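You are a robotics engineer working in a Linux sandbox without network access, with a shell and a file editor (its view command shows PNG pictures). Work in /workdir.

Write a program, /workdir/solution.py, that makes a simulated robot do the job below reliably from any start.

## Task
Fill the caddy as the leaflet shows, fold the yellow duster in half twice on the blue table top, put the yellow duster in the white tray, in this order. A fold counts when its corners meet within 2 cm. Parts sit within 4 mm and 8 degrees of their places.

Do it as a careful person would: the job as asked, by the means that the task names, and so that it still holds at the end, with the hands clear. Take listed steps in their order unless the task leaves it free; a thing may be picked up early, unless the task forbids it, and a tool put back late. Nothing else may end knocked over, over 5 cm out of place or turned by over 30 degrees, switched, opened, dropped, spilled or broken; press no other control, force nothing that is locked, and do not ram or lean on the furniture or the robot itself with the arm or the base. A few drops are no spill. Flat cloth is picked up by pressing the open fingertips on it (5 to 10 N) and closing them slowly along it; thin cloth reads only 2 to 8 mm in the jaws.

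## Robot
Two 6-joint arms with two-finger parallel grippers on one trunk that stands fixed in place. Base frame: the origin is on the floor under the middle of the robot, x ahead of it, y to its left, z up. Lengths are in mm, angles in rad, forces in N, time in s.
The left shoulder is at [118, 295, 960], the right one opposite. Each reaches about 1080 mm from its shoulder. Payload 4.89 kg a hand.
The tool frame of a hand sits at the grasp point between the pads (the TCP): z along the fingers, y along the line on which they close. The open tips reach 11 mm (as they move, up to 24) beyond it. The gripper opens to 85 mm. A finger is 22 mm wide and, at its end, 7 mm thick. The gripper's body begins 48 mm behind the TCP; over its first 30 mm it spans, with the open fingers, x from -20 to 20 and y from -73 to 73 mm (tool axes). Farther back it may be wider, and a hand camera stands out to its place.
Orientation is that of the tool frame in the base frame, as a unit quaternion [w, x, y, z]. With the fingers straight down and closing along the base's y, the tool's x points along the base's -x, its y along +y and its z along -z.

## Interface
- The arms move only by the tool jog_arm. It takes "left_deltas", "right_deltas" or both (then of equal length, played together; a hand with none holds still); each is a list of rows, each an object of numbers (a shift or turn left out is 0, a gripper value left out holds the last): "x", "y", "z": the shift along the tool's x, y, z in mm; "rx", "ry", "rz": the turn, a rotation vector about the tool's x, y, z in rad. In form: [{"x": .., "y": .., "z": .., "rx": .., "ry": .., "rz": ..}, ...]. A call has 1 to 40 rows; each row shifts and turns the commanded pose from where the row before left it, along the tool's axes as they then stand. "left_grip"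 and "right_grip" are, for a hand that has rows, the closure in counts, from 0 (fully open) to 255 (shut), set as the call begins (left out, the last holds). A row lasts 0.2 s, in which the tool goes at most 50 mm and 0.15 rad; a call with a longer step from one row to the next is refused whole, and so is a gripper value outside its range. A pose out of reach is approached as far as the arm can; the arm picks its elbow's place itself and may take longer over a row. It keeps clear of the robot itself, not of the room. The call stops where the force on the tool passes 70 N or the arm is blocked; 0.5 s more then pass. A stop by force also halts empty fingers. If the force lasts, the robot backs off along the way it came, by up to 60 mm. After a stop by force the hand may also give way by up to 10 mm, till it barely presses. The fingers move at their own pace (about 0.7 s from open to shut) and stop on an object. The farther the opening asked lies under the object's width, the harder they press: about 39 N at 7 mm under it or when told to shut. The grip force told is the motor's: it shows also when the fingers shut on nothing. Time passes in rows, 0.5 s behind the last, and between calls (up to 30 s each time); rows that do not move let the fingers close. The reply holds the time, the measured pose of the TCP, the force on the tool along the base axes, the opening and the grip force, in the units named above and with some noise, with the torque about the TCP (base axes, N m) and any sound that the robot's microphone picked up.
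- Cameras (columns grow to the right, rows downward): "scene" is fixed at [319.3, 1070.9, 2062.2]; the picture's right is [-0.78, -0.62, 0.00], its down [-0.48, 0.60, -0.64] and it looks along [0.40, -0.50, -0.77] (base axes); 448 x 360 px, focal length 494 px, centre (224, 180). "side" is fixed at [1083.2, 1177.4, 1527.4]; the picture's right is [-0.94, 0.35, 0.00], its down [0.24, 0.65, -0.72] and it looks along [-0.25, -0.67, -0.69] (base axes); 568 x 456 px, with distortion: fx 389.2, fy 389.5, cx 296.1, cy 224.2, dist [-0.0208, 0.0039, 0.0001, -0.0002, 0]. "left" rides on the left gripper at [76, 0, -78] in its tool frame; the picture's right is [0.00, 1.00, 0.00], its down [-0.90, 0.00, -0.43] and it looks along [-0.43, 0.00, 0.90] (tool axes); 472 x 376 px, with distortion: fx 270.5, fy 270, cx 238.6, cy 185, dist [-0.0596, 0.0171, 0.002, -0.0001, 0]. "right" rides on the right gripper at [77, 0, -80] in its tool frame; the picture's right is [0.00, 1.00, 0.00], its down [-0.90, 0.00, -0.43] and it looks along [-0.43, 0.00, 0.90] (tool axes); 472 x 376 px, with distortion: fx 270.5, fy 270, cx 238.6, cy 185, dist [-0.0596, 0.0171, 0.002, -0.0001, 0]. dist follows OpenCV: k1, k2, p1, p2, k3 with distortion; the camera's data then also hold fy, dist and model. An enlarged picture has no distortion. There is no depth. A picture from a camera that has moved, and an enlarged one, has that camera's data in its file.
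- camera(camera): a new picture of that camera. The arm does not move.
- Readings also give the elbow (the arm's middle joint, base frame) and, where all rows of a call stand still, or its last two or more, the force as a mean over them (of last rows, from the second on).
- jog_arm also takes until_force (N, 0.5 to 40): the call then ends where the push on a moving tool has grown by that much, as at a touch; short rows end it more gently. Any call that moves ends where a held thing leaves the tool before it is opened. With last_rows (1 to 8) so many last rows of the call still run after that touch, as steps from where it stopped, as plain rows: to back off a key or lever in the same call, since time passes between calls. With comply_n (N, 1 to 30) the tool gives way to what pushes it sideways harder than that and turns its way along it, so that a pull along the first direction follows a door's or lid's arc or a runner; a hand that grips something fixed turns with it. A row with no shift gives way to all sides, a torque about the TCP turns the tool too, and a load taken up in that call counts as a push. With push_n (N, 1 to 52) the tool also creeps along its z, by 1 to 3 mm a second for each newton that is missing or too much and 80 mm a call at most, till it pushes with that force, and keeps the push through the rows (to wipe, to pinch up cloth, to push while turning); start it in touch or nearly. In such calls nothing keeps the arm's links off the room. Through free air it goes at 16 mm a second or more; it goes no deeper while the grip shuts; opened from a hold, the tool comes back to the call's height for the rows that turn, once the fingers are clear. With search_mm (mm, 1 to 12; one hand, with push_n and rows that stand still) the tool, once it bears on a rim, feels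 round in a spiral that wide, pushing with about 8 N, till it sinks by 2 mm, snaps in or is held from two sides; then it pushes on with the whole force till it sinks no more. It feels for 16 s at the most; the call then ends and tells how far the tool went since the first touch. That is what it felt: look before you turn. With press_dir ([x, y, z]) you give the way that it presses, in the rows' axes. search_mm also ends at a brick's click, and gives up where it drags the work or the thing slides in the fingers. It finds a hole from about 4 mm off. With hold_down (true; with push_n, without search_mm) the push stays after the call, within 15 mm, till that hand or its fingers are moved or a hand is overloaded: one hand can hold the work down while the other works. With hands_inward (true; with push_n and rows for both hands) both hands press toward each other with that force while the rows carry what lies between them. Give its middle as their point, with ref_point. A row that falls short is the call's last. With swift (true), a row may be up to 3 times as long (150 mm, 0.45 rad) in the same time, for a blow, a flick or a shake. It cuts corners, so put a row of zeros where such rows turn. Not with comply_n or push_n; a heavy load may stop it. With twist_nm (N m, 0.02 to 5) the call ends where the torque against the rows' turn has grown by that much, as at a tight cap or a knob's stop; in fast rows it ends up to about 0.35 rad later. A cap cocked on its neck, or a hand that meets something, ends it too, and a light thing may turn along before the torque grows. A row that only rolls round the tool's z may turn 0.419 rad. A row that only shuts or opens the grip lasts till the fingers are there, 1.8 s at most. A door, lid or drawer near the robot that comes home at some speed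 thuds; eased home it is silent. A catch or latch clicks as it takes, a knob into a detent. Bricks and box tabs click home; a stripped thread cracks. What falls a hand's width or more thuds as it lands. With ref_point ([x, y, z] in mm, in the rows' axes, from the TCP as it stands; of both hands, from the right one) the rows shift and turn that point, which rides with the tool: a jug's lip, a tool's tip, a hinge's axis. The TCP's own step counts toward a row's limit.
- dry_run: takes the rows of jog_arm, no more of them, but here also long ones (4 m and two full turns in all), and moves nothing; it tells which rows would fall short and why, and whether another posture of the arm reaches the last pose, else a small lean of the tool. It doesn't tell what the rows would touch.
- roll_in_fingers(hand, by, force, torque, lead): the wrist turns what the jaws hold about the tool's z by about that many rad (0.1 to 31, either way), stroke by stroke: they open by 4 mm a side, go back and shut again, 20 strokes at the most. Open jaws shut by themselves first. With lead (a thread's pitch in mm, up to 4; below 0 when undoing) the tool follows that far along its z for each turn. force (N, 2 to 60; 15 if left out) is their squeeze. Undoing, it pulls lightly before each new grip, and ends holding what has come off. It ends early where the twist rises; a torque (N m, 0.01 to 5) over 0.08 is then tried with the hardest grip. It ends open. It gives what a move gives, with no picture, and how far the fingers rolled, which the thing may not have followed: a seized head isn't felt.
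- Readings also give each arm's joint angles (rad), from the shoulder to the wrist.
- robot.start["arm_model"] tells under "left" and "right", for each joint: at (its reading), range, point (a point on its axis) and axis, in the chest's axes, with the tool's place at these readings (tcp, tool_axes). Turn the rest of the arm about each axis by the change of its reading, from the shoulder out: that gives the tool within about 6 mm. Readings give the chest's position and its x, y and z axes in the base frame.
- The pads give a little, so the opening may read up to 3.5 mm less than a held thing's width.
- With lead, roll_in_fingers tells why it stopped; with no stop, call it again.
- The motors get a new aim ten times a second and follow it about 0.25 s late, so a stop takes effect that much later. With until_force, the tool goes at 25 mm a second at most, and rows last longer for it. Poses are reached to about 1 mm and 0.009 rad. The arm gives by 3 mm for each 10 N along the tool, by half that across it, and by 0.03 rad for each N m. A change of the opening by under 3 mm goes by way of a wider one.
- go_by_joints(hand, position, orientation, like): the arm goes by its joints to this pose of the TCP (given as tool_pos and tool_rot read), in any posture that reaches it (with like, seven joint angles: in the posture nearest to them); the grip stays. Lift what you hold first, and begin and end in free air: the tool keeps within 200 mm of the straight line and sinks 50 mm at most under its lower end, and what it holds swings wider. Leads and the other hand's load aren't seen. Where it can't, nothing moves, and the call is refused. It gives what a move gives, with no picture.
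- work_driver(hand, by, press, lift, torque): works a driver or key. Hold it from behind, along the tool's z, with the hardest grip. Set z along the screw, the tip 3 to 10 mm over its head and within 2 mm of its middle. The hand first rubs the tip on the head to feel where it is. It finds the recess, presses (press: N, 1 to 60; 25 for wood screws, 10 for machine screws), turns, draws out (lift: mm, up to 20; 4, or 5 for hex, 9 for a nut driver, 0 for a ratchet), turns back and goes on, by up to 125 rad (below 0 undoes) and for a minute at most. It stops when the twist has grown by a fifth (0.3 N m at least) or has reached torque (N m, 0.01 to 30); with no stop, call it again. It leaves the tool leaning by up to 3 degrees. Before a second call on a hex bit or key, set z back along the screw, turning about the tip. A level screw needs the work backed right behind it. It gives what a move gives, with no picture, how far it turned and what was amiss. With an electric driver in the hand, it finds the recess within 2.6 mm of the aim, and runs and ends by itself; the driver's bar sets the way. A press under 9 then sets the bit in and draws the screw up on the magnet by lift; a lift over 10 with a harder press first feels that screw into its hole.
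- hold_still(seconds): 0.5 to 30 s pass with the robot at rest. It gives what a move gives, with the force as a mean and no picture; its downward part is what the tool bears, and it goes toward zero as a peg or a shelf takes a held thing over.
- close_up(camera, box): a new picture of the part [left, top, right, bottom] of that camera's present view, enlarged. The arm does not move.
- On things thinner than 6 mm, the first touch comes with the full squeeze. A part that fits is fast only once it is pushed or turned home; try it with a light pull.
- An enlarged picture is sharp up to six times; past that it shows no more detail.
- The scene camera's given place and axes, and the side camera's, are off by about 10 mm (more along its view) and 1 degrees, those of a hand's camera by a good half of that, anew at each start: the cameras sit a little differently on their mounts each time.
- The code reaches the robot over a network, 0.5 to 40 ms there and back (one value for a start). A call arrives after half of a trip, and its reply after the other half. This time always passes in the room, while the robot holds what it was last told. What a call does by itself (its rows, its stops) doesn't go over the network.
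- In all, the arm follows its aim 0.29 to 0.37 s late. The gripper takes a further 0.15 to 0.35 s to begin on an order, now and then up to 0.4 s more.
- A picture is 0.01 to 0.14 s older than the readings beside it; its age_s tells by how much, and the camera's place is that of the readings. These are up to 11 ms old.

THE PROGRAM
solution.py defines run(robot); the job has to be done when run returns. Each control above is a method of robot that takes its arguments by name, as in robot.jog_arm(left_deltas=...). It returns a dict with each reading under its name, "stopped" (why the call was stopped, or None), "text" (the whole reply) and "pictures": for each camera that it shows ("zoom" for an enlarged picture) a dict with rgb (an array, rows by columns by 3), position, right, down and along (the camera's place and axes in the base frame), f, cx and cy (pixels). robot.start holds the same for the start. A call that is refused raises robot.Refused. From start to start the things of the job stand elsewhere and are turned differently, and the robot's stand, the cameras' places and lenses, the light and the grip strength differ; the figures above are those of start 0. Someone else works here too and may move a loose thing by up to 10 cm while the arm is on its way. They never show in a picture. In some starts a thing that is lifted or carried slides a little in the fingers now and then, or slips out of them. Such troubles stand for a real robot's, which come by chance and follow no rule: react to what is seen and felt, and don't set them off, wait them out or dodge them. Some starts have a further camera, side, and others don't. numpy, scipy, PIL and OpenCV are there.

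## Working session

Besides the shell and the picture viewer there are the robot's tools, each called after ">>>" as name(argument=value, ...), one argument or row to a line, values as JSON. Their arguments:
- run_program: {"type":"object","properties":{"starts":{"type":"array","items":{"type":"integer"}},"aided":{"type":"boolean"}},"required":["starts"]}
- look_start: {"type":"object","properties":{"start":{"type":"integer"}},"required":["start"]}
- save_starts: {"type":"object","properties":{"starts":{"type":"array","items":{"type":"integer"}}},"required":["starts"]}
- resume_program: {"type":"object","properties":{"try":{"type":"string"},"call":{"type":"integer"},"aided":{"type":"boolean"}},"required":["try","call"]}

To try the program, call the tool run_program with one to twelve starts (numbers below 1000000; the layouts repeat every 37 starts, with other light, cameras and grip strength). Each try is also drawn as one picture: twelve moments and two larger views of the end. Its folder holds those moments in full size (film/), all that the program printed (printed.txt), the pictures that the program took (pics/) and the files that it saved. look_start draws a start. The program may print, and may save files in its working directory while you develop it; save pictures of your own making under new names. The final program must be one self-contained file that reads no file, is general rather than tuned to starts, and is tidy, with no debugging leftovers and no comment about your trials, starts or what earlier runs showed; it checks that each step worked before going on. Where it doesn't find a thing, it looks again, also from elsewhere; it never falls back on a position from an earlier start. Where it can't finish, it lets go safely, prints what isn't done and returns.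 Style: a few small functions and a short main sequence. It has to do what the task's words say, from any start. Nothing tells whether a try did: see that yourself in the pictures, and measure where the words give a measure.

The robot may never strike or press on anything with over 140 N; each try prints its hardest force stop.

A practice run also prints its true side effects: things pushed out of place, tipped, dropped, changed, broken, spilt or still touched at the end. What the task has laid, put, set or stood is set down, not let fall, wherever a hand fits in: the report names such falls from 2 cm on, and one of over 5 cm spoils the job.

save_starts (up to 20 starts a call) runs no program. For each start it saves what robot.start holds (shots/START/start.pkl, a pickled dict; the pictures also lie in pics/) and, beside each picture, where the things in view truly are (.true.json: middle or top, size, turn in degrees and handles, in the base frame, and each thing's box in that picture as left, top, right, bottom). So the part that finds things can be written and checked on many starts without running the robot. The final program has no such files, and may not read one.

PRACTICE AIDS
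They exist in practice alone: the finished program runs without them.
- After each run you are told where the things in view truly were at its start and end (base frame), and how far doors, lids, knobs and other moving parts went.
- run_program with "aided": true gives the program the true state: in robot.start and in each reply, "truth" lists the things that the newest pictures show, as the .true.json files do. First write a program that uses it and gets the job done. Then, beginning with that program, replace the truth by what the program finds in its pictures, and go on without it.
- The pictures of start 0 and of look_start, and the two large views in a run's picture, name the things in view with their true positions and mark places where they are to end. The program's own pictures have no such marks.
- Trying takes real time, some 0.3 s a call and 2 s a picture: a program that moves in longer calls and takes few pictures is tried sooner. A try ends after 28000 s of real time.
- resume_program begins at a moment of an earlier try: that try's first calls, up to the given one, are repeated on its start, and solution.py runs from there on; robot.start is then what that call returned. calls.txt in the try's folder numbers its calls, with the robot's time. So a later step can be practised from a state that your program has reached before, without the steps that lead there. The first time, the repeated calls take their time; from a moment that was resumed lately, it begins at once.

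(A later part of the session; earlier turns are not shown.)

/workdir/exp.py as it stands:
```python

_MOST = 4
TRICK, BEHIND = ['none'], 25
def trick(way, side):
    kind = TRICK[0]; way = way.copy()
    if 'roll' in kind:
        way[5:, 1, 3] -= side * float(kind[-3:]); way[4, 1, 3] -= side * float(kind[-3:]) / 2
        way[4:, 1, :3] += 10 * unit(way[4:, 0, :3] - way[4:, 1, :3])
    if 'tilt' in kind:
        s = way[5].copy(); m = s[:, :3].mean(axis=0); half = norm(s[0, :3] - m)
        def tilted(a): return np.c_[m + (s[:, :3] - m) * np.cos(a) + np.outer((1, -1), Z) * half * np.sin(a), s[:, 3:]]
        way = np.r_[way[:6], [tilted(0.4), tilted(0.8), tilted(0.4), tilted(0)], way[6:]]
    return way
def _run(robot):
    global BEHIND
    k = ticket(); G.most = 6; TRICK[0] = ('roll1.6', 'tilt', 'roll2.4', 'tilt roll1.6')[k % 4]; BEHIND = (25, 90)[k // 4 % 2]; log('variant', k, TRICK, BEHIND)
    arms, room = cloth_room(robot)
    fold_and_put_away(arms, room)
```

View /workdir/view/a.png

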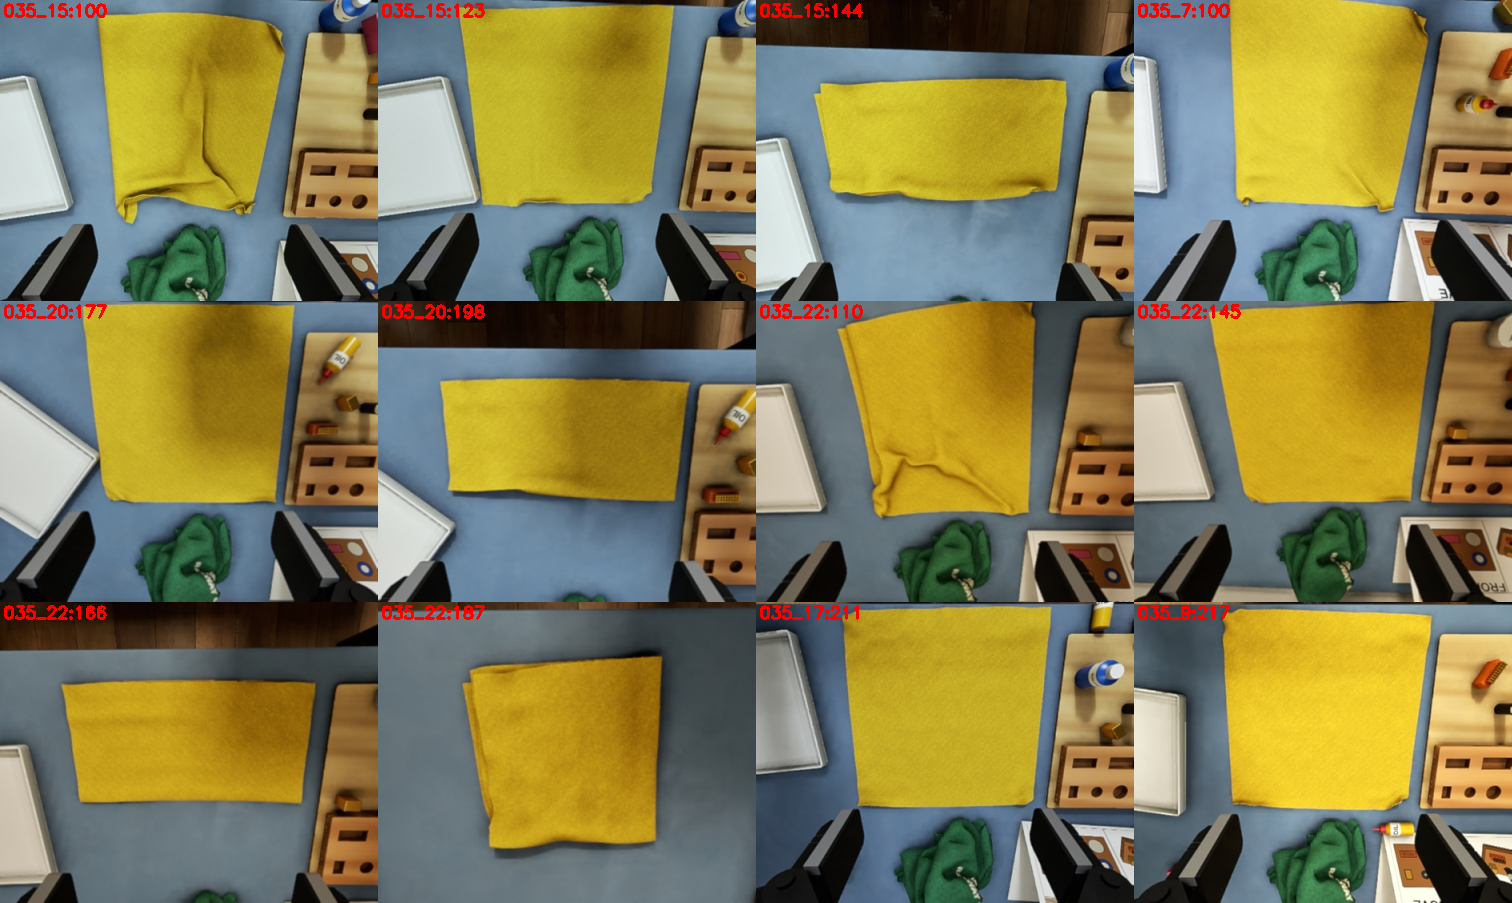

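```bash
cd /workdir; cat tools/calls.py; python3 tools/calls.py 035_20 120 127; python3 tools/calls.py 035_12 121 136; grep -n "^def look" -A32 src/*.py | cut -d- -f3- | head -60; grep -n "^def park" -A12 src/*.py | cut -d- -f3-; tail -12 runs/035_start12/log.txt | cut -c1-200
```

```text
"""calls.py start a b : readings of calls a..b in the table frame"""
import sys; sys.path.insert(0,'/workdir/tools')
from cases import *
from data import *
S=build(); use(S,globals()); np.set_printoptions(suppress=True,precision=1,linewidth=220)
def table_of(R):
    for n,k,r in R:
        for t in r.get('truth') or []:
            if t['name']=='blue table top': return facing_away(pose(t['top'],np.radians(t['yaw']+90)*Z))
if __name__=='__main__':
  n=sys.argv[1]; d=trydir(int(n)) if '_' not in n else '/workdir/runs/'+n.replace('_','_start')
  R=records(d); T=table_of(R)
  for k in range(int(sys.argv[2]),int(sys.argv[3])+1):
    name,kw,r=R[k]
    if 'left_tool_pos' not in r or name in('camera','close_up'): continue
    s=''
    for a in ('left','right'):
        if a+'_deltas' in kw or name!='jog_arm':
            P=pose(r[a+'_tool_pos'],Rotation.from_quat(np.roll(r[a+'_tool_rot'],-1)).as_rotvec()); w=r[a+'_grip_width']
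            s+=' %s tip%s w%.1f g%.0f F%s'%(a[0],local(T,carry(P,[finger_tip(w)*Z])[0]),w,r[a+'_gripper_force'],np.array(r[a+'_ft_force']))
    print(k,'%.1f'%r['time_s'],{q.replace('_deltas',''):v for q,v in kw.items() if q!='press_dir'},s,(r.get('stopped') or '')[:25])
120 246.5 {'left': 12, 'right': 12}  l tip[   8.1 -134.5  334.5] w2.5 g39 F[ 0.2  0.5 -0.4] r tip[-279.4 -133.9  331.2] w2.6 g39 F[ 0.5 -0.7  0.3] 
121 247.6 {'left': 2, 'right': 2, 'until_force': 2.5}  l tip[   8.9 -134.2  336.8] w2.5 g39 F[0.2 0.  0.4] r tip[-274.1 -134.6  333.4] w2.6 g39 F[-0.6  0.3 -0.7] 
122 248.7 {'left': 2, 'right': 2}  l tip[   7.2 -133.9  336. ] w2.5 g39 F[-1.4  0.1 -0.1] r tip[-274.4 -133.8  333. ] w2.6 g39 F[-0.3  0.2 -0.1] 
123 257.4 {'left': 40, 'right': 40}  l tip[-140.4  115.1   19. ] w2.5 g39 F[ 0.2  0.1 -0.4] r tip[-138.1 -169.2   20.1] w2.6 g38 F[-0.4 -0.2  0.3] 
124 258.9 {'left': 4, 'right': 4}  l tip[-66.6 114.2   8.1] w2.5 g39 F[-0.9  0.1  0.9] r tip[ -65.7 -169.6   11.3] w2.6 g39 F[-1.2 -0.1  0.1] 
125 260.2 {'left': 1, 'right': 1, 'left_grip': 201, 'right_grip': 201}  l tip[-66.7 114.3   8. ] w18.3 g0 F[0.1 0.  0.3] r tip[ -65.8 -169.6   11.8] w18.7 g0 F[ 0.1 -0.5  0.2] 
126 262.1 {'left': 6, 'right': 6}  l tip[-24.6 114.9  36.8] w18.3 g0 F[ 0.1 -0.2 -0.1] r tip[ -24.2 -166.6   36. ] w18.7 g0 F[-1.1  0.5 -0.2] 
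127 263.6 {'left': 4, 'right': 4}  l tip[-55.4 117.1  96.5] w18.3 g0 F[ 0.2 -0.7  0.1] r tip[ -49.7 -182.3   96.9] w18.7 g0 F[-0.1 -0.3 -0.7] 
121 247.9 {'right': 2, 'left': 2}  l tip[-252.5 -152.1   35.2] w42.4 g0 F[-0.2 -0.4  0.6] r tip[  10.4 -194.9   36.3] w42.2 g0 F[ 0.2 -0.4  0.7] 
122 249.8 {'right': 8, 'until_force': 4}  r tip[  10.  -195.9   15.2] w42.2 g0 F[-0.5  0.4  0. ] stopped in row 6 (right h
123 252.1 {'left': 9, 'until_force': 4}  l tip[-252.7 -152.7    5.7] w42.4 g0 F[0.2 0.3 0.9] stopped in row 9 (left ha
124 254.0 {'right': 6, 'left': 6, 'push_n': 5}  l tip[-254.  -156.8    5.3] w42.6 g1 F[0.3 0.8 3.7] r tip[ -13.8 -213.4    8. ] w42.2 g0 F[ 0.6 -0.3  1.4] 
125 256.8 {'right': 6, 'left': 6, 'right_grip': 255, 'left_grip': 255, 'push_n': 7}  l tip[-253.1 -157.7    5.4] w1.2 g23 F[ 2.3 -0.8  7.2] r tip[ -14.6 -215.9    7.6] w0.1 g18 F[-1.2  2.   8.9] 
126 258.1 {'right': 3, 'left': 3, 'right_grip': 255, 'left_grip': 255}  l tip[-254.6 -157.9   12.6] w1.2 g23 F[0.1 0.5 0.6] r tip[ -14.5 -216.3   14.9] w0.1 g18 F[ 0.3 -0.2 -0.5] 
127 259.2 {'right': 2, 'left': 2}  l tip[-254.4 -157.8    6.9] w1.2 g22 F[ 0.6  0.2 -0.3] r tip[ -13.9 -215.4    9.1] w0.1 g18 F[ 0.7  0.4 -0.2] 
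128 260.6 {'right': 1, 'left': 1, 'right_grip': 129, 'left_grip': 129}  l tip[-254.6 -157.1    8.6] w41.4 g0 F[0.  0.5 0.3] r tip[ -13.8 -214.2   10.6] w42.4 g0 F[-0.6  0.1 -0.4] 
129 262.3 {'right': 5, 'left': 5}  l tip[-253.9 -156.4   53.1] w41.4 g0 F[-0.3  0.1  0.8] r tip[ -14.7 -215.1   56.4] w42.4 g0 F[0.2 1.1 0.4] 
130 263.6 {'right': 3, 'left': 3}  l tip[-268.5 -152.5  102.6] w41.4 g0 F[ 1.  -0.3  0.4] r tip[ -30.9 -219.2  105.4] w42.4 g0 F[-0.4  0.6 -0.4] 
131 265.1 {'right': 1, 'right_grip': 135}  r tip[ -30.9 -219.4  105.1] w40.1 g0 F[-0.2  0.2  0.3] 
132 266.8 {'right': 5}  r tip[ -29.1 -219.8  151. ] w40.1 g0 F[-0.9  0.5  0.1] 
133 268.1 {'right': 3}  r tip[ -44.2 -222.6  201.9] w40.1 g0 F[-0.6 -0.2  0. ] 
134 270.4 {'right': 9}  r tip[-236.9 -115.1  327.7] w40.1 g0 F[ 0.1 -0.7  0.6] 
135 272.2 {'left': 1, 'left_grip': 135}  l tip[-268.3 -151.6  102.6] w41.0 g0 F[ 0.1 -0.1  0.9] 
136 273.1 {'left': 5}  l tip[-268.3 -151.6  102.6] w41.0 g0 F[ 0.4  1.  -0.4] 
src/75_look.py:5:def look(arm, table, target, offset, turn=0, width=None, sky=None):
    """A picture of the target from this offset in the table's axes, or from as near to there as the arm gets."""
    eye = target + table[:3, :3] @ offset
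    for _ in range(40):
        T = sight_pose(eye, target, bearing(axis(table, 0)) + turn)
        if not arm.reaches(T):
            eye = eye + 15 * level(arm.shoulder - eye)
        elif sky and sky.hand_gap(arm, T, FULLY_OPEN, 12) < 20:
            eye = eye + 12 * Z - 6 * axis(table, 0)
        else:
            break
    opening = None if arm.holds else FULLY_OPEN
    if sky:
        travel(arm, sky, T, opening=opening, speed=240)
    else:
        arm.go(T, opening=opening, speed=240)
    return snap(arm, target if width else None, width)


def park(arm):
    arm.go(frame(np.array([440, 450 * arm.side, 1100]), -X, -Z), speed=240)


def find_table(robot, arms):
    """The table's rough pose from the fixed cameras; if they don't show it, again with the arms drawn back."""
    pictures = robot.start["pictures"]
    names = [name for name in pictures if name not in ("left", "right")]
    for _ in range(2):
        in_the_way = np.concatenate([arm.links(arm.pose) for arm in arms])
        views = [View(pictures[name], in_the_way=in_the_way) for name in names]
        table, match = find_rectangle(views, "table", TABLE_HALF + 20, Chart(pose((600, 0, TABLE_HEIGHT)), (1300, 1500), 20))
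        if match > 0.2:
            return facing_away(table)
src/75_look.py:24:def park(arm):
    arm.go(frame(np.array([440, 450 * arm.side, 1100]), -X, -Z), speed=240)


def find_table(robot, arms):
    """The table's rough pose from the fixed cameras; if they don't show it, again with the arms drawn back."""
    pictures = robot.start["pictures"]
    names = [name for name in pictures if name not in ("left", "right")]
    for _ in range(2):
        in_the_way = np.concatenate([arm.links(arm.pose) for arm in arms])
        views = [View(pictures[name], in_the_way=in_the_way) for name in names]
        table, match = find_rectangle(views, "table", TABLE_HALF + 20, Chart(pose((600, 0, TABLE_HEIGHT)), (1300, 1500), 20))
        if match > 0.2:
    ~~~~~~~~^^^^^^^^^^^^^^^^^
  File "solution.py", line 1536, in put_down
    let_loose([arm], 40)
    ~~~~~~~~~^^^^^^^^^^^
  File "solution.py", line 1382, in let_loose
    move({arm: [shifted(arm.pose, -45 * (axis(arm.pose, 2) if backward else -Z))] for arm in arms}, speed=60)
    ~~~~^^^^^^^^^^^^^^^^^^^^^^^^^^^^^^^^^^^^^^^^^^^^^^^^^^^^^^^^^^^^^^^^^^^^^^^^^^^^^^^^^^^^^^^^^^^^^^^^^^^^^
  File "solution.py", line 261, in move
    raise Trouble("a move fell short")
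<run_path>.Trouble: a move fell short

  273 #136 end, cpu 18.47
```

```bash
cd /workdir; cat src/30_view.py
```

```text
# ---------------------------------------------------------------- pictures

CAMERA_AT = np.array([76.5, 0, -79])
CLEAR_SIGHT = unit([-0.23, 0, 1])


TABLE_TINT = np.array([0.81, 1, 1.21])

# Ranges of hue in degrees, of saturation and of brightness
COLOURS = {
    "table": (195, 228, 0.17, 0.5, 35, 999), "wood": (27, 52, 0.25, 0.7, 70, 999), "yellow": (33, 64, 0.66, 1, 45, 999),
    "blue": (208, 245, 0.5, 1, 25, 999), "red": (-12, 12, 0.55, 1, 45, 999), "black": (-60, 300, 0, 1, 0, 52),
    "white": (-60, 300, 0, 0.2, 85, 999), "pink": (-55, -4, 0.28, 1, 40, 999), "orange": (6, 27, 0.5, 1, 40, 999),
    "brass": (26, 110, 0.12, 1, 15, 999), "bristle": (8, 65, 0.45, 1, 15, 999), "brown": (0, 34, 0.2, 1, 0, 999),
}


class View:
    """A picture without distortion, with the pose of its camera."""

    def __init__(self, picture, arm=None, in_the_way=()):
        rgb, self.f, self.centre = picture["rgb"], picture["f"], np.array([picture["cx"], picture["cy"]])
        if "dist" in picture:
            lens = lambda fy: np.array([[self.f, 0, self.centre[0]], [0, fy, self.centre[1]], [0, 0, 1]])
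            rgb = cv2.undistort(rgb, lens(picture["fy"]), np.array(picture["dist"], float), None, lens(self.f))
        self.rgb, self.size, self.arm = rgb.astype(np.float32), np.array(rgb.shape[1::-1]), arm
        self.told = frame(np.array(picture["position"]), np.array(picture["right"]), np.array(picture["along"]))
        self.clear, self.balance = np.ones(rgb.shape[:2], np.float32), None
        for ball in in_the_way:
            if local(self.camera, ball)[2] > 0:
                self.clear[self.outline(ball[None], 100 / self.pixel_size(ball))] = 0
        if arm:
            for finger in finger_points(arm.opening):
                for piece in (finger[:, 2] > -28, (finger[:, 2] < -20) & (finger[:, 2] > -45)):
                    self.clear[self.outline(carry(arm.pose, finger[piece]), self.f / 40)] = 0
        self.sort_colours()

    def sort_colours(self):
        """Take out the colour cast, as the blue table shows it, and mark the pixels of each colour."""
        rgb = cv2.GaussianBlur(self.rgb, (0, 0), 0.7)
        owner = self.arm or self
        if owner.balance is None:
            tints = rgb[(rgb[..., 1] > 60) & (self.clear > 0)]
            tints = tints[np.argsort(tints[:, 2] / (tints[:, 0] + 1))][int(0.92 * len(tints)):]
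            owner.balance = TABLE_TINT / np.median(tints / tints[:, 1:2], axis=0)
        hsv = cv2.cvtColor(rgb * owner.balance.astype(np.float32), cv2.COLOR_RGB2HSV)
        hsv[..., 0] = (hsv[..., 0] + 60) % 360 - 60
        self.shows = {name: cv2.inRange(hsv, np.float32(r[::2]), np.float32(r[1::2])) > 0 for name, r in COLOURS.items()}

    @property
    def camera(self):
        return self.told @ self.arm.mount_error if self.arm else self.told

    def project(self, points):
        lens = np.array([[self.f, 0, self.centre[0], 0], [0, self.f, self.centre[1], 0], [0, 0, 1, 0]])
        matrix = np.float32(lens @ np.linalg.inv(self.camera))
        p = matrix[:, :3] @ np.float32(points).reshape(-1, 3).T + matrix[:, 3:]
        return (p[:2] / np.maximum(p[2], 1e-3)).T.reshape(np.shape(points)[:-1] + (2,))

    def on_plane(self, pixels, height):
        """Where the pixels' rays meet the level plane at this height."""
        rays = np.insert((pixels - self.centre) / self.f, 2, 1, axis=-1) @ self.camera[:3, :3].T
        return at(self.camera) + rays * (height - at(self.camera)[2]) / rays[..., 2:]

    def pixel_size(self, point):
        return norm(point - at(self.camera)) / self.f

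    def outline(self, points, margin=0):
        """The pixels within the points' convex outline, grown by a margin in pixels."""
        mask = np.zeros(self.rgb.shape[:2], np.uint8)
        hull = cv2.convexHull(np.clip(self.project(points), -9999, 9999).round().astype(np.int32))
        cv2.fillConvexPoly(mask, hull, 1)
        return cv2.distanceTransform(1 - mask, cv2.DIST_L2, 3) <= margin

    def without(self, solids):
        """The same picture, with the outlines of these solids left out."""
        view = copy.copy(self)
        for corners in solids:
            view.clear = view.clear * ~self.outline(corners, 1)
        return view


def sample(image, pixels):
    """The image's values at fractional pixels; zero outside of it."""
    flat = np.clip(pixels, -9, 9999).reshape(-1, 2).astype(np.float32)
    padded = np.resize(flat, (len(flat) // 1024 + 1, 1024, 2))
    values = cv2.remap(np.asarray(image, np.float32), padded, None, cv2.INTER_LINEAR)
    return values.reshape((-1,) + image.shape[2:])[:len(flat)].reshape(pixels.shape[:-1] + image.shape[2:])


def snap(arm, target=None, width=None):
    """A picture from the hand camera; with a target, enlarged to about this width round it."""
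    arm.readings.update(arm.robot.hold_still(seconds=0.5))
    if target is None:
        return View(arm.robot.camera(camera=arm.name)["pictures"][arm.name], arm)
    lens = arm.lens
    camera = arm.pose @ arm.camera_in_tool @ arm.mount_error
    p, size = local(camera, target), np.array(lens["rgb"].shape[1::-1])
    middle = np.array([lens["cx"], lens["cy"]]) + lens["f"] * p[:2] / p[2]
    half = size * np.clip(lens["f"] * width / p[2] / size[1], 1 / 6, 1) / 2
    middle = np.clip(middle, half, size - half)
    box = np.clip(np.r_[middle - half, middle + half], 0, np.r_[size, size])
    return View(arm.robot.close_up(camera=arm.name, box=box.tolist())["pictures"]["zoom"], arm)


def sight_pose(eye, target, yaw):
    """The tool pose that has the camera at eye and the target clear of the fingers in its picture."""
    upright = frame(np.zeros(3), -heading(np.float64(yaw)), -Z)
    now, wanted = upright[:3, :3] @ CLEAR_SIGHT, unit(target - eye)
    swing = unit(np.cross(now, wanted)) * np.arccos(np.clip(now @ wanted, -1, 1))
    return pose(eye, swing) @ upright @ pose(-CAMERA_AT)
```

```bash
cd /workdir && ls && wc -l src/*.py dev.py lab0.py exp.py
```

```text
__pycache__
dev.py
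exp.py
keep
lab.py
lab0.py
lab2.py
mk.sh
old
pics
runs
shots
solution.py
src
start0
tools
view
    98 src/10_geom.py
   173 src/20_arm.py
   113 src/30_view.py
   158 src/40_shapes.py
   156 src/50_room.py
   100 src/60_parts.py
   141 src/70_plan.py
   138 src/75_look.py
   159 src/80_caddy.py
   147 src/85_hands.py
    58 src/87_lanes.py
    75 src/88_outline.py
   188 src/90_duster.py
    10 src/99_main.py
    84 src/base.py
    99 src/kin0.py
    72 dev.py
    68 lab0.py
    18 exp.py
  2055 total
```

```bash
cd /workdir && cat src/85_hands.py src/87_lanes.py
```

```text
# ---------------------------------------------------------------- hands on cloth
# A step of a hand is x, y, z of its fingertips, the bearing along which it closes, and how far its palm tips that way.
# A way is a list of steps for one or two hands, of which the first is on the cloth.

LEANS = np.radians(np.arange(-60, 61, 7.5))
BALL_RADII = np.r_[50, 55, 50, 50, np.full(14, 55), 105, 85]


def wrapped(angle):
    return (angle + np.pi) % (2 * np.pi) - np.pi


def steps_at(points, bearings, tilts=0):
    return np.c_[points, bearings + np.zeros(len(points)), tilts + np.zeros(len(points))]


def grips(room, points, directions):
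    """Steps with the fingertips on whatever lies under the points, closing along these directions."""
    return steps_at(np.c_[points[:, :2], room.ground(points)], bearing(directions))


def pair(middle, angle, span):
    """The places of two hands that stand this far apart along a line."""
    return middle + np.outer((span / 2, -span / 2), heading(np.float64(angle)))


def hand_options(arm, sky, step, flip, pinching):
    """The best poses of the hand for a step, and their costs. To pinch, it may only lean along the fingertips."""
    lean, tilt = (grid(LEANS[3:-3], [step[4]]) if pinching else grid(LEANS, [step[4], *LEANS])).T[..., None]
    out, ridge = heading(step[3]), heading(step[3] + np.pi / 2)
    fingers = np.sin(lean) * ridge - np.cos(lean) * (np.sin(tilt) * out + np.cos(tilt) * Z)
    rise = 11 * np.abs(np.sin(lean)) + np.maximum(sky.base + 3 + 16 * np.abs(np.sin(tilt)) - step[2], 0) * (not pinching)
    poses = frame(step[:3] + rise * Z, flip * ridge, fingers) @ pose(-finger_tip(0) * Z)
    costs = (lean ** 2 + (tilt - step[4]) ** 2)[:, 0]
    best = np.flatnonzero(arm.reaches(poses) & (fingers[:, 2] < -0.4))
    best = best[np.argsort(costs[best])][:80]
    best = best[sky.hand_gap(arm, poses[best], 40 if pinching else 15, 3) > -12]
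    return poses[best], costs[best]


def arm_balls(arm, poses):
    """Centres of balls that fill the hand, the wrist, the forearm and the upper arm."""
    links = arm.links(poses)
    aside = -135 * arm.side * arm.wrist(at(poses), axis(poses, 2))[0]
    upper = np.stack([links[:, -1] + aside, (links[:, -1] + arm.shoulder) / 2 + aside], axis=1)
    return np.concatenate([carry(poses, [(0, 0, -45), (0, 0, -105), (55, 0, -100), (0, 0, -170)]), links, upper], axis=1)


def stance(arms, sky, steps, flips, pinching):
    """Poses for a step of one or both hands that lean little and keep the arms apart; None if there are none."""
    options = [hand_options(arm, sky, step, flip, pinching) for arm, step, flip in zip(arms, steps, flips)]
    if not all(len(costs) for _, costs in options):
        return None
    if len(arms) == 1:
        return [options[0][0][0]]
    (first, first_costs), (second, second_costs) = options
    distances = norm(arm_balls(arms[0], first)[:, None, :, None] - arm_balls(arms[1], second)[:, None])
    gaps = np.min(distances - BALL_RADII - BALL_RADII[:, None], axis=(2, 3))
    costs = first_costs[:, None] + second_costs + (np.maximum(55 - gaps, 0) / 45) ** 2
    i, j = np.unravel_index(costs.argmin(), costs.shape)
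    return [first[i], second[j]] if gaps[i, j] > 20 else None


def hand_paths(arms, sky, way):
    """Each hand's poses along the way; None if one of its steps cannot be taken."""
    way, poses = np.array(way), {}
    upright = frame(way[..., :3], heading(way[..., 3] + np.pi / 2), -Z)
    rolls = [np.unwrap(arm.roll(upright[:, k])) for k, arm in enumerate(arms)]
    flips = [np.sign(np.cos((roll.max() + roll.min()) / 2)) for roll in rolls]
    for k in np.roll(range(len(way)), 1):
        poses[k] = stance(arms, sky, way[k], flips, k == 0)
        if poses[k] is None:
            return None
    return dict(zip(arms, np.swapaxes([poses[k] for k in range(len(way))], 0, 1)))


def strain(arm, points):
    """Grows with the lean that the hand needs to get to the points; infinite where it plainly cannot."""
    distance = norm((points - arm.shoulder)[..., :2])
    return np.where(distance < 1070, (np.maximum(distance - 880, 0) / 100) ** 2, np.inf)


def effort(arms, way):
    """How far the hands must stretch on this way, and how much the arms cross."""
    points = np.array(way)[..., :3]
    crossing = unit(points[:, 0] - points[:, -1]) @ unit(arms[-1].shoulder - arms[0].shoulder)
    return sum(strain(arm, points[:, k]).max() for k, arm in enumerate(arms)) + 8 * max(crossing.max() - 0.2, 0)


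def easiest(sky, choices):
    """Of choices of a cost, arms and a way: the hands' paths for the best way that they can go, and that way."""
    costs = np.array([cost + effort(arms, way) for cost, arms, way in choices])
    for k in np.argsort(costs)[:min(60, np.isfinite(costs).sum())]:
        _, arms, way = choices[k]
        paths = hand_paths(arms, sky, way)
        if paths and can_move({arm: [shifted(path[0], HOVER * Z), *path] for arm, path in paths.items()}):
            return paths, np.array(way)
    raise Trouble("the hands cannot get to the duster")


def follow(paths, first, last=None, **options):
    return move({arm: path[first:last] for arm, path in paths.items()}, **options)


def touch_down(paths, sky, opening):
    """Put the fingertips on the cloth where their paths begin."""
    for arm, path in paths.items():
        travel(arm, sky, shifted(path[0], HOVER * Z), opening=opening, speed=240, low=True)
    for _ in range(2):
        move({arm: [shifted(path[0], 28 * Z)] for arm, path in paths.items()})
    for arm, path in paths.items():
        arm.go(shifted(path[0], -12 * Z), speed=25, until_force=4)


def pinch(paths, sky, opening, thickness):
    """Press the open fingertips on the cloth, push it to under the next step, close them along it, and check on a
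    short lift how much they hold."""
    touch_down(paths, sky, opening)
    slack = {arm: (at(path[1]) - at(path[0])) * (1, 1, 0) for arm, path in paths.items()}
    if max(map(norm, slack.values())) > 8:
        jog({arm: [np.zeros(6)] * 3 + [np.r_[by @ arm.pose[:3, :3] / 3, 0, 0, 0]] * 3 for arm, by in slack.items()}, push_n=5)
    jog({arm: [np.zeros(6)] * 6 for arm in paths}, opening=0, push_n=7)
    move({arm: [shifted(arm.pose, 12 * Z)] for arm in paths}, speed=60, opening=0)
    held = [arm.opening for arm in paths]
    if not all(thickness[0] < width < thickness[1] for width in held):
        move({arm: [shifted(arm.pose, -6 * Z)] for arm in paths}, speed=60)
        let_loose(paths, opening)
        raise Trouble(f"the fingers took {held} mm of the duster")


def draw_out(paths, k):
    """Part the two hands as their step k says, but only till the cloth is taut; they then keep that span."""
    if follow(paths, k, k + 1, speed=20, until_force=2.5):
        first, second = paths
        short = norm(at(paths[first][k]) - at(paths[second][k])) - norm(at(first.pose) - at(second.pose))
        inward = (short / 2 + 12) * unit(at(paths[second]) - at(paths[first]))
        paths[first], paths[second] = shifted(paths[first], inward), shifted(paths[second], -inward)
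    follow(paths, k, k + 1)


def let_loose(arms, opening, backward=False):
    """Open the hands and take them off the cloth: straight up or, from under a layer, first backward."""
    jog({arm: [np.zeros(6)] for arm in arms}, opening=opening)
    move({arm: [shifted(arm.pose, -45 * (axis(arm.pose, 2) if backward else -Z))] for arm in arms}, speed=60)
    move({arm: [shifted(arm.pose, 50 * Z + 15 * level(arm.shoulder - at(arm.pose)))] for arm in arms}, speed=150)


# ---------------------------------------------------------------- where to lay cloth
# A lane is a pose on the table along whose x axis the hands draw the cloth that trails behind them.
# A profile lists for each step the x and z in the lane, and how far the palms tip forward.

DUSTER = 328
FROM_A_CORNER = [(-220, 460, 0), (-90, 395, 0), (45, 295, 0), (165, 155, 0), (222, 10, 0)]
FROM_THE_DIAGONAL = [(-290, 255, 0), (-290, 235, 0), (-220, 190, 0), (-108, 100, 0), (0, 10, 0)]


def over_the_edge(length, end):
    """The profile that lets cloth of this length hang free in front of the table and draws it over the edge."""
    return [(-55, length + 40, 0), (-55, 50, 0), (10, 38, 0.3), (end / 2, 25, 0.5), (end, 12, 0.6)]


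def as_a_sheet(end):
    """The profile that draws the open duster over the table's edge, and then strokes its held edge forward."""
    return [(-55, DUSTER + 5, 0), (-55, 50, 0), (10, 38, 0), (end / 2, 25, 0), (end, 8, 0), (end + 20, 11, 0), (end + 40, 36, 0)]


def find_bay(room):
    """The lane from the table's front edge, near the board, in which the open duster finds room."""
    points = room.chart.points
    bad = 2 * room.on(points, "board") + 3 * room.on(points, "tray") + 4 * ~room.on(points, "table")
    bad = ndimage.gaussian_filter(bad + 10.0 * (room.on(points, "caddy") | room.clutter), 3)
    patch = grid(np.linspace(30, DUSTER + 20, 12), np.linspace(-1, 1, 61) * (DUSTER / 2 + 10), [0])
    poses = room.table @ pose(grid([-TABLE_HALF[0]], np.arange(-400, 400, 4), [0]))
    costs = room.chart.read(bad, carry(poses, patch)).mean(axis=1) + norm(at(poses) - at(room.board)) / 2000
    return poses[costs.argmin()]


def diagonal(room, side):
    """The lane through the middle of the bay that heads for its far corner on this side."""
    return room.bay @ pose((DUSTER / 2 + 22) * X, side * np.pi / 4 * Z)


def stops_of(lane, profile):
    return carry(lane, np.insert(np.array(profile)[:, :2], 1, 0, axis=1))


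def trailing(start, lane):
    """The two ways on which one hand lifts the cloth by a corner, turns that corner ahead and lays it out behind."""
    stops, turn = stops_of(lane, FROM_A_CORNER), wrapped(bearing(axis(lane, 1)) - start[0, 3])
    lift = [start, np.c_[start[:, :2], stops[0, 2] - 100, start[:, 3:]]]
    return [lift + [steps_at(stop[None], start[:, 3] + by) for stop in stops] for by in (turn, turn - 2 * np.pi * np.sign(turn))]


def laying(start, span, lane, side, profile):
    """The way on which two hands lift the cloth, part to this span, turn square to the lane and follow the profile."""
    middle, line = start[:, :3].mean(axis=0), bearing(start[0, :3] - start[1, :3])
    stops, turn = stops_of(lane, profile), wrapped(bearing(side * axis(lane, 1)) - line)
    top, closing = np.r_[middle[:2], stops[0, 2]], start[:, 3]
    way = [start + (0, 0, rise, 0, 0) for rise in (0, 60, top[2] - middle[2])]
    way += [steps_at(pair(top + t * (stops[0] - top), line + t * turn, span), closing + t * turn) for t in (0, 0.5)]
    forward = heading(closing + turn) @ axis(lane, 0)
    return np.array(way + [steps_at(pair(stop, line + turn, span), closing + turn, tilt * forward)
                           for stop, (_, _, tilt) in zip(stops, profile)])
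```

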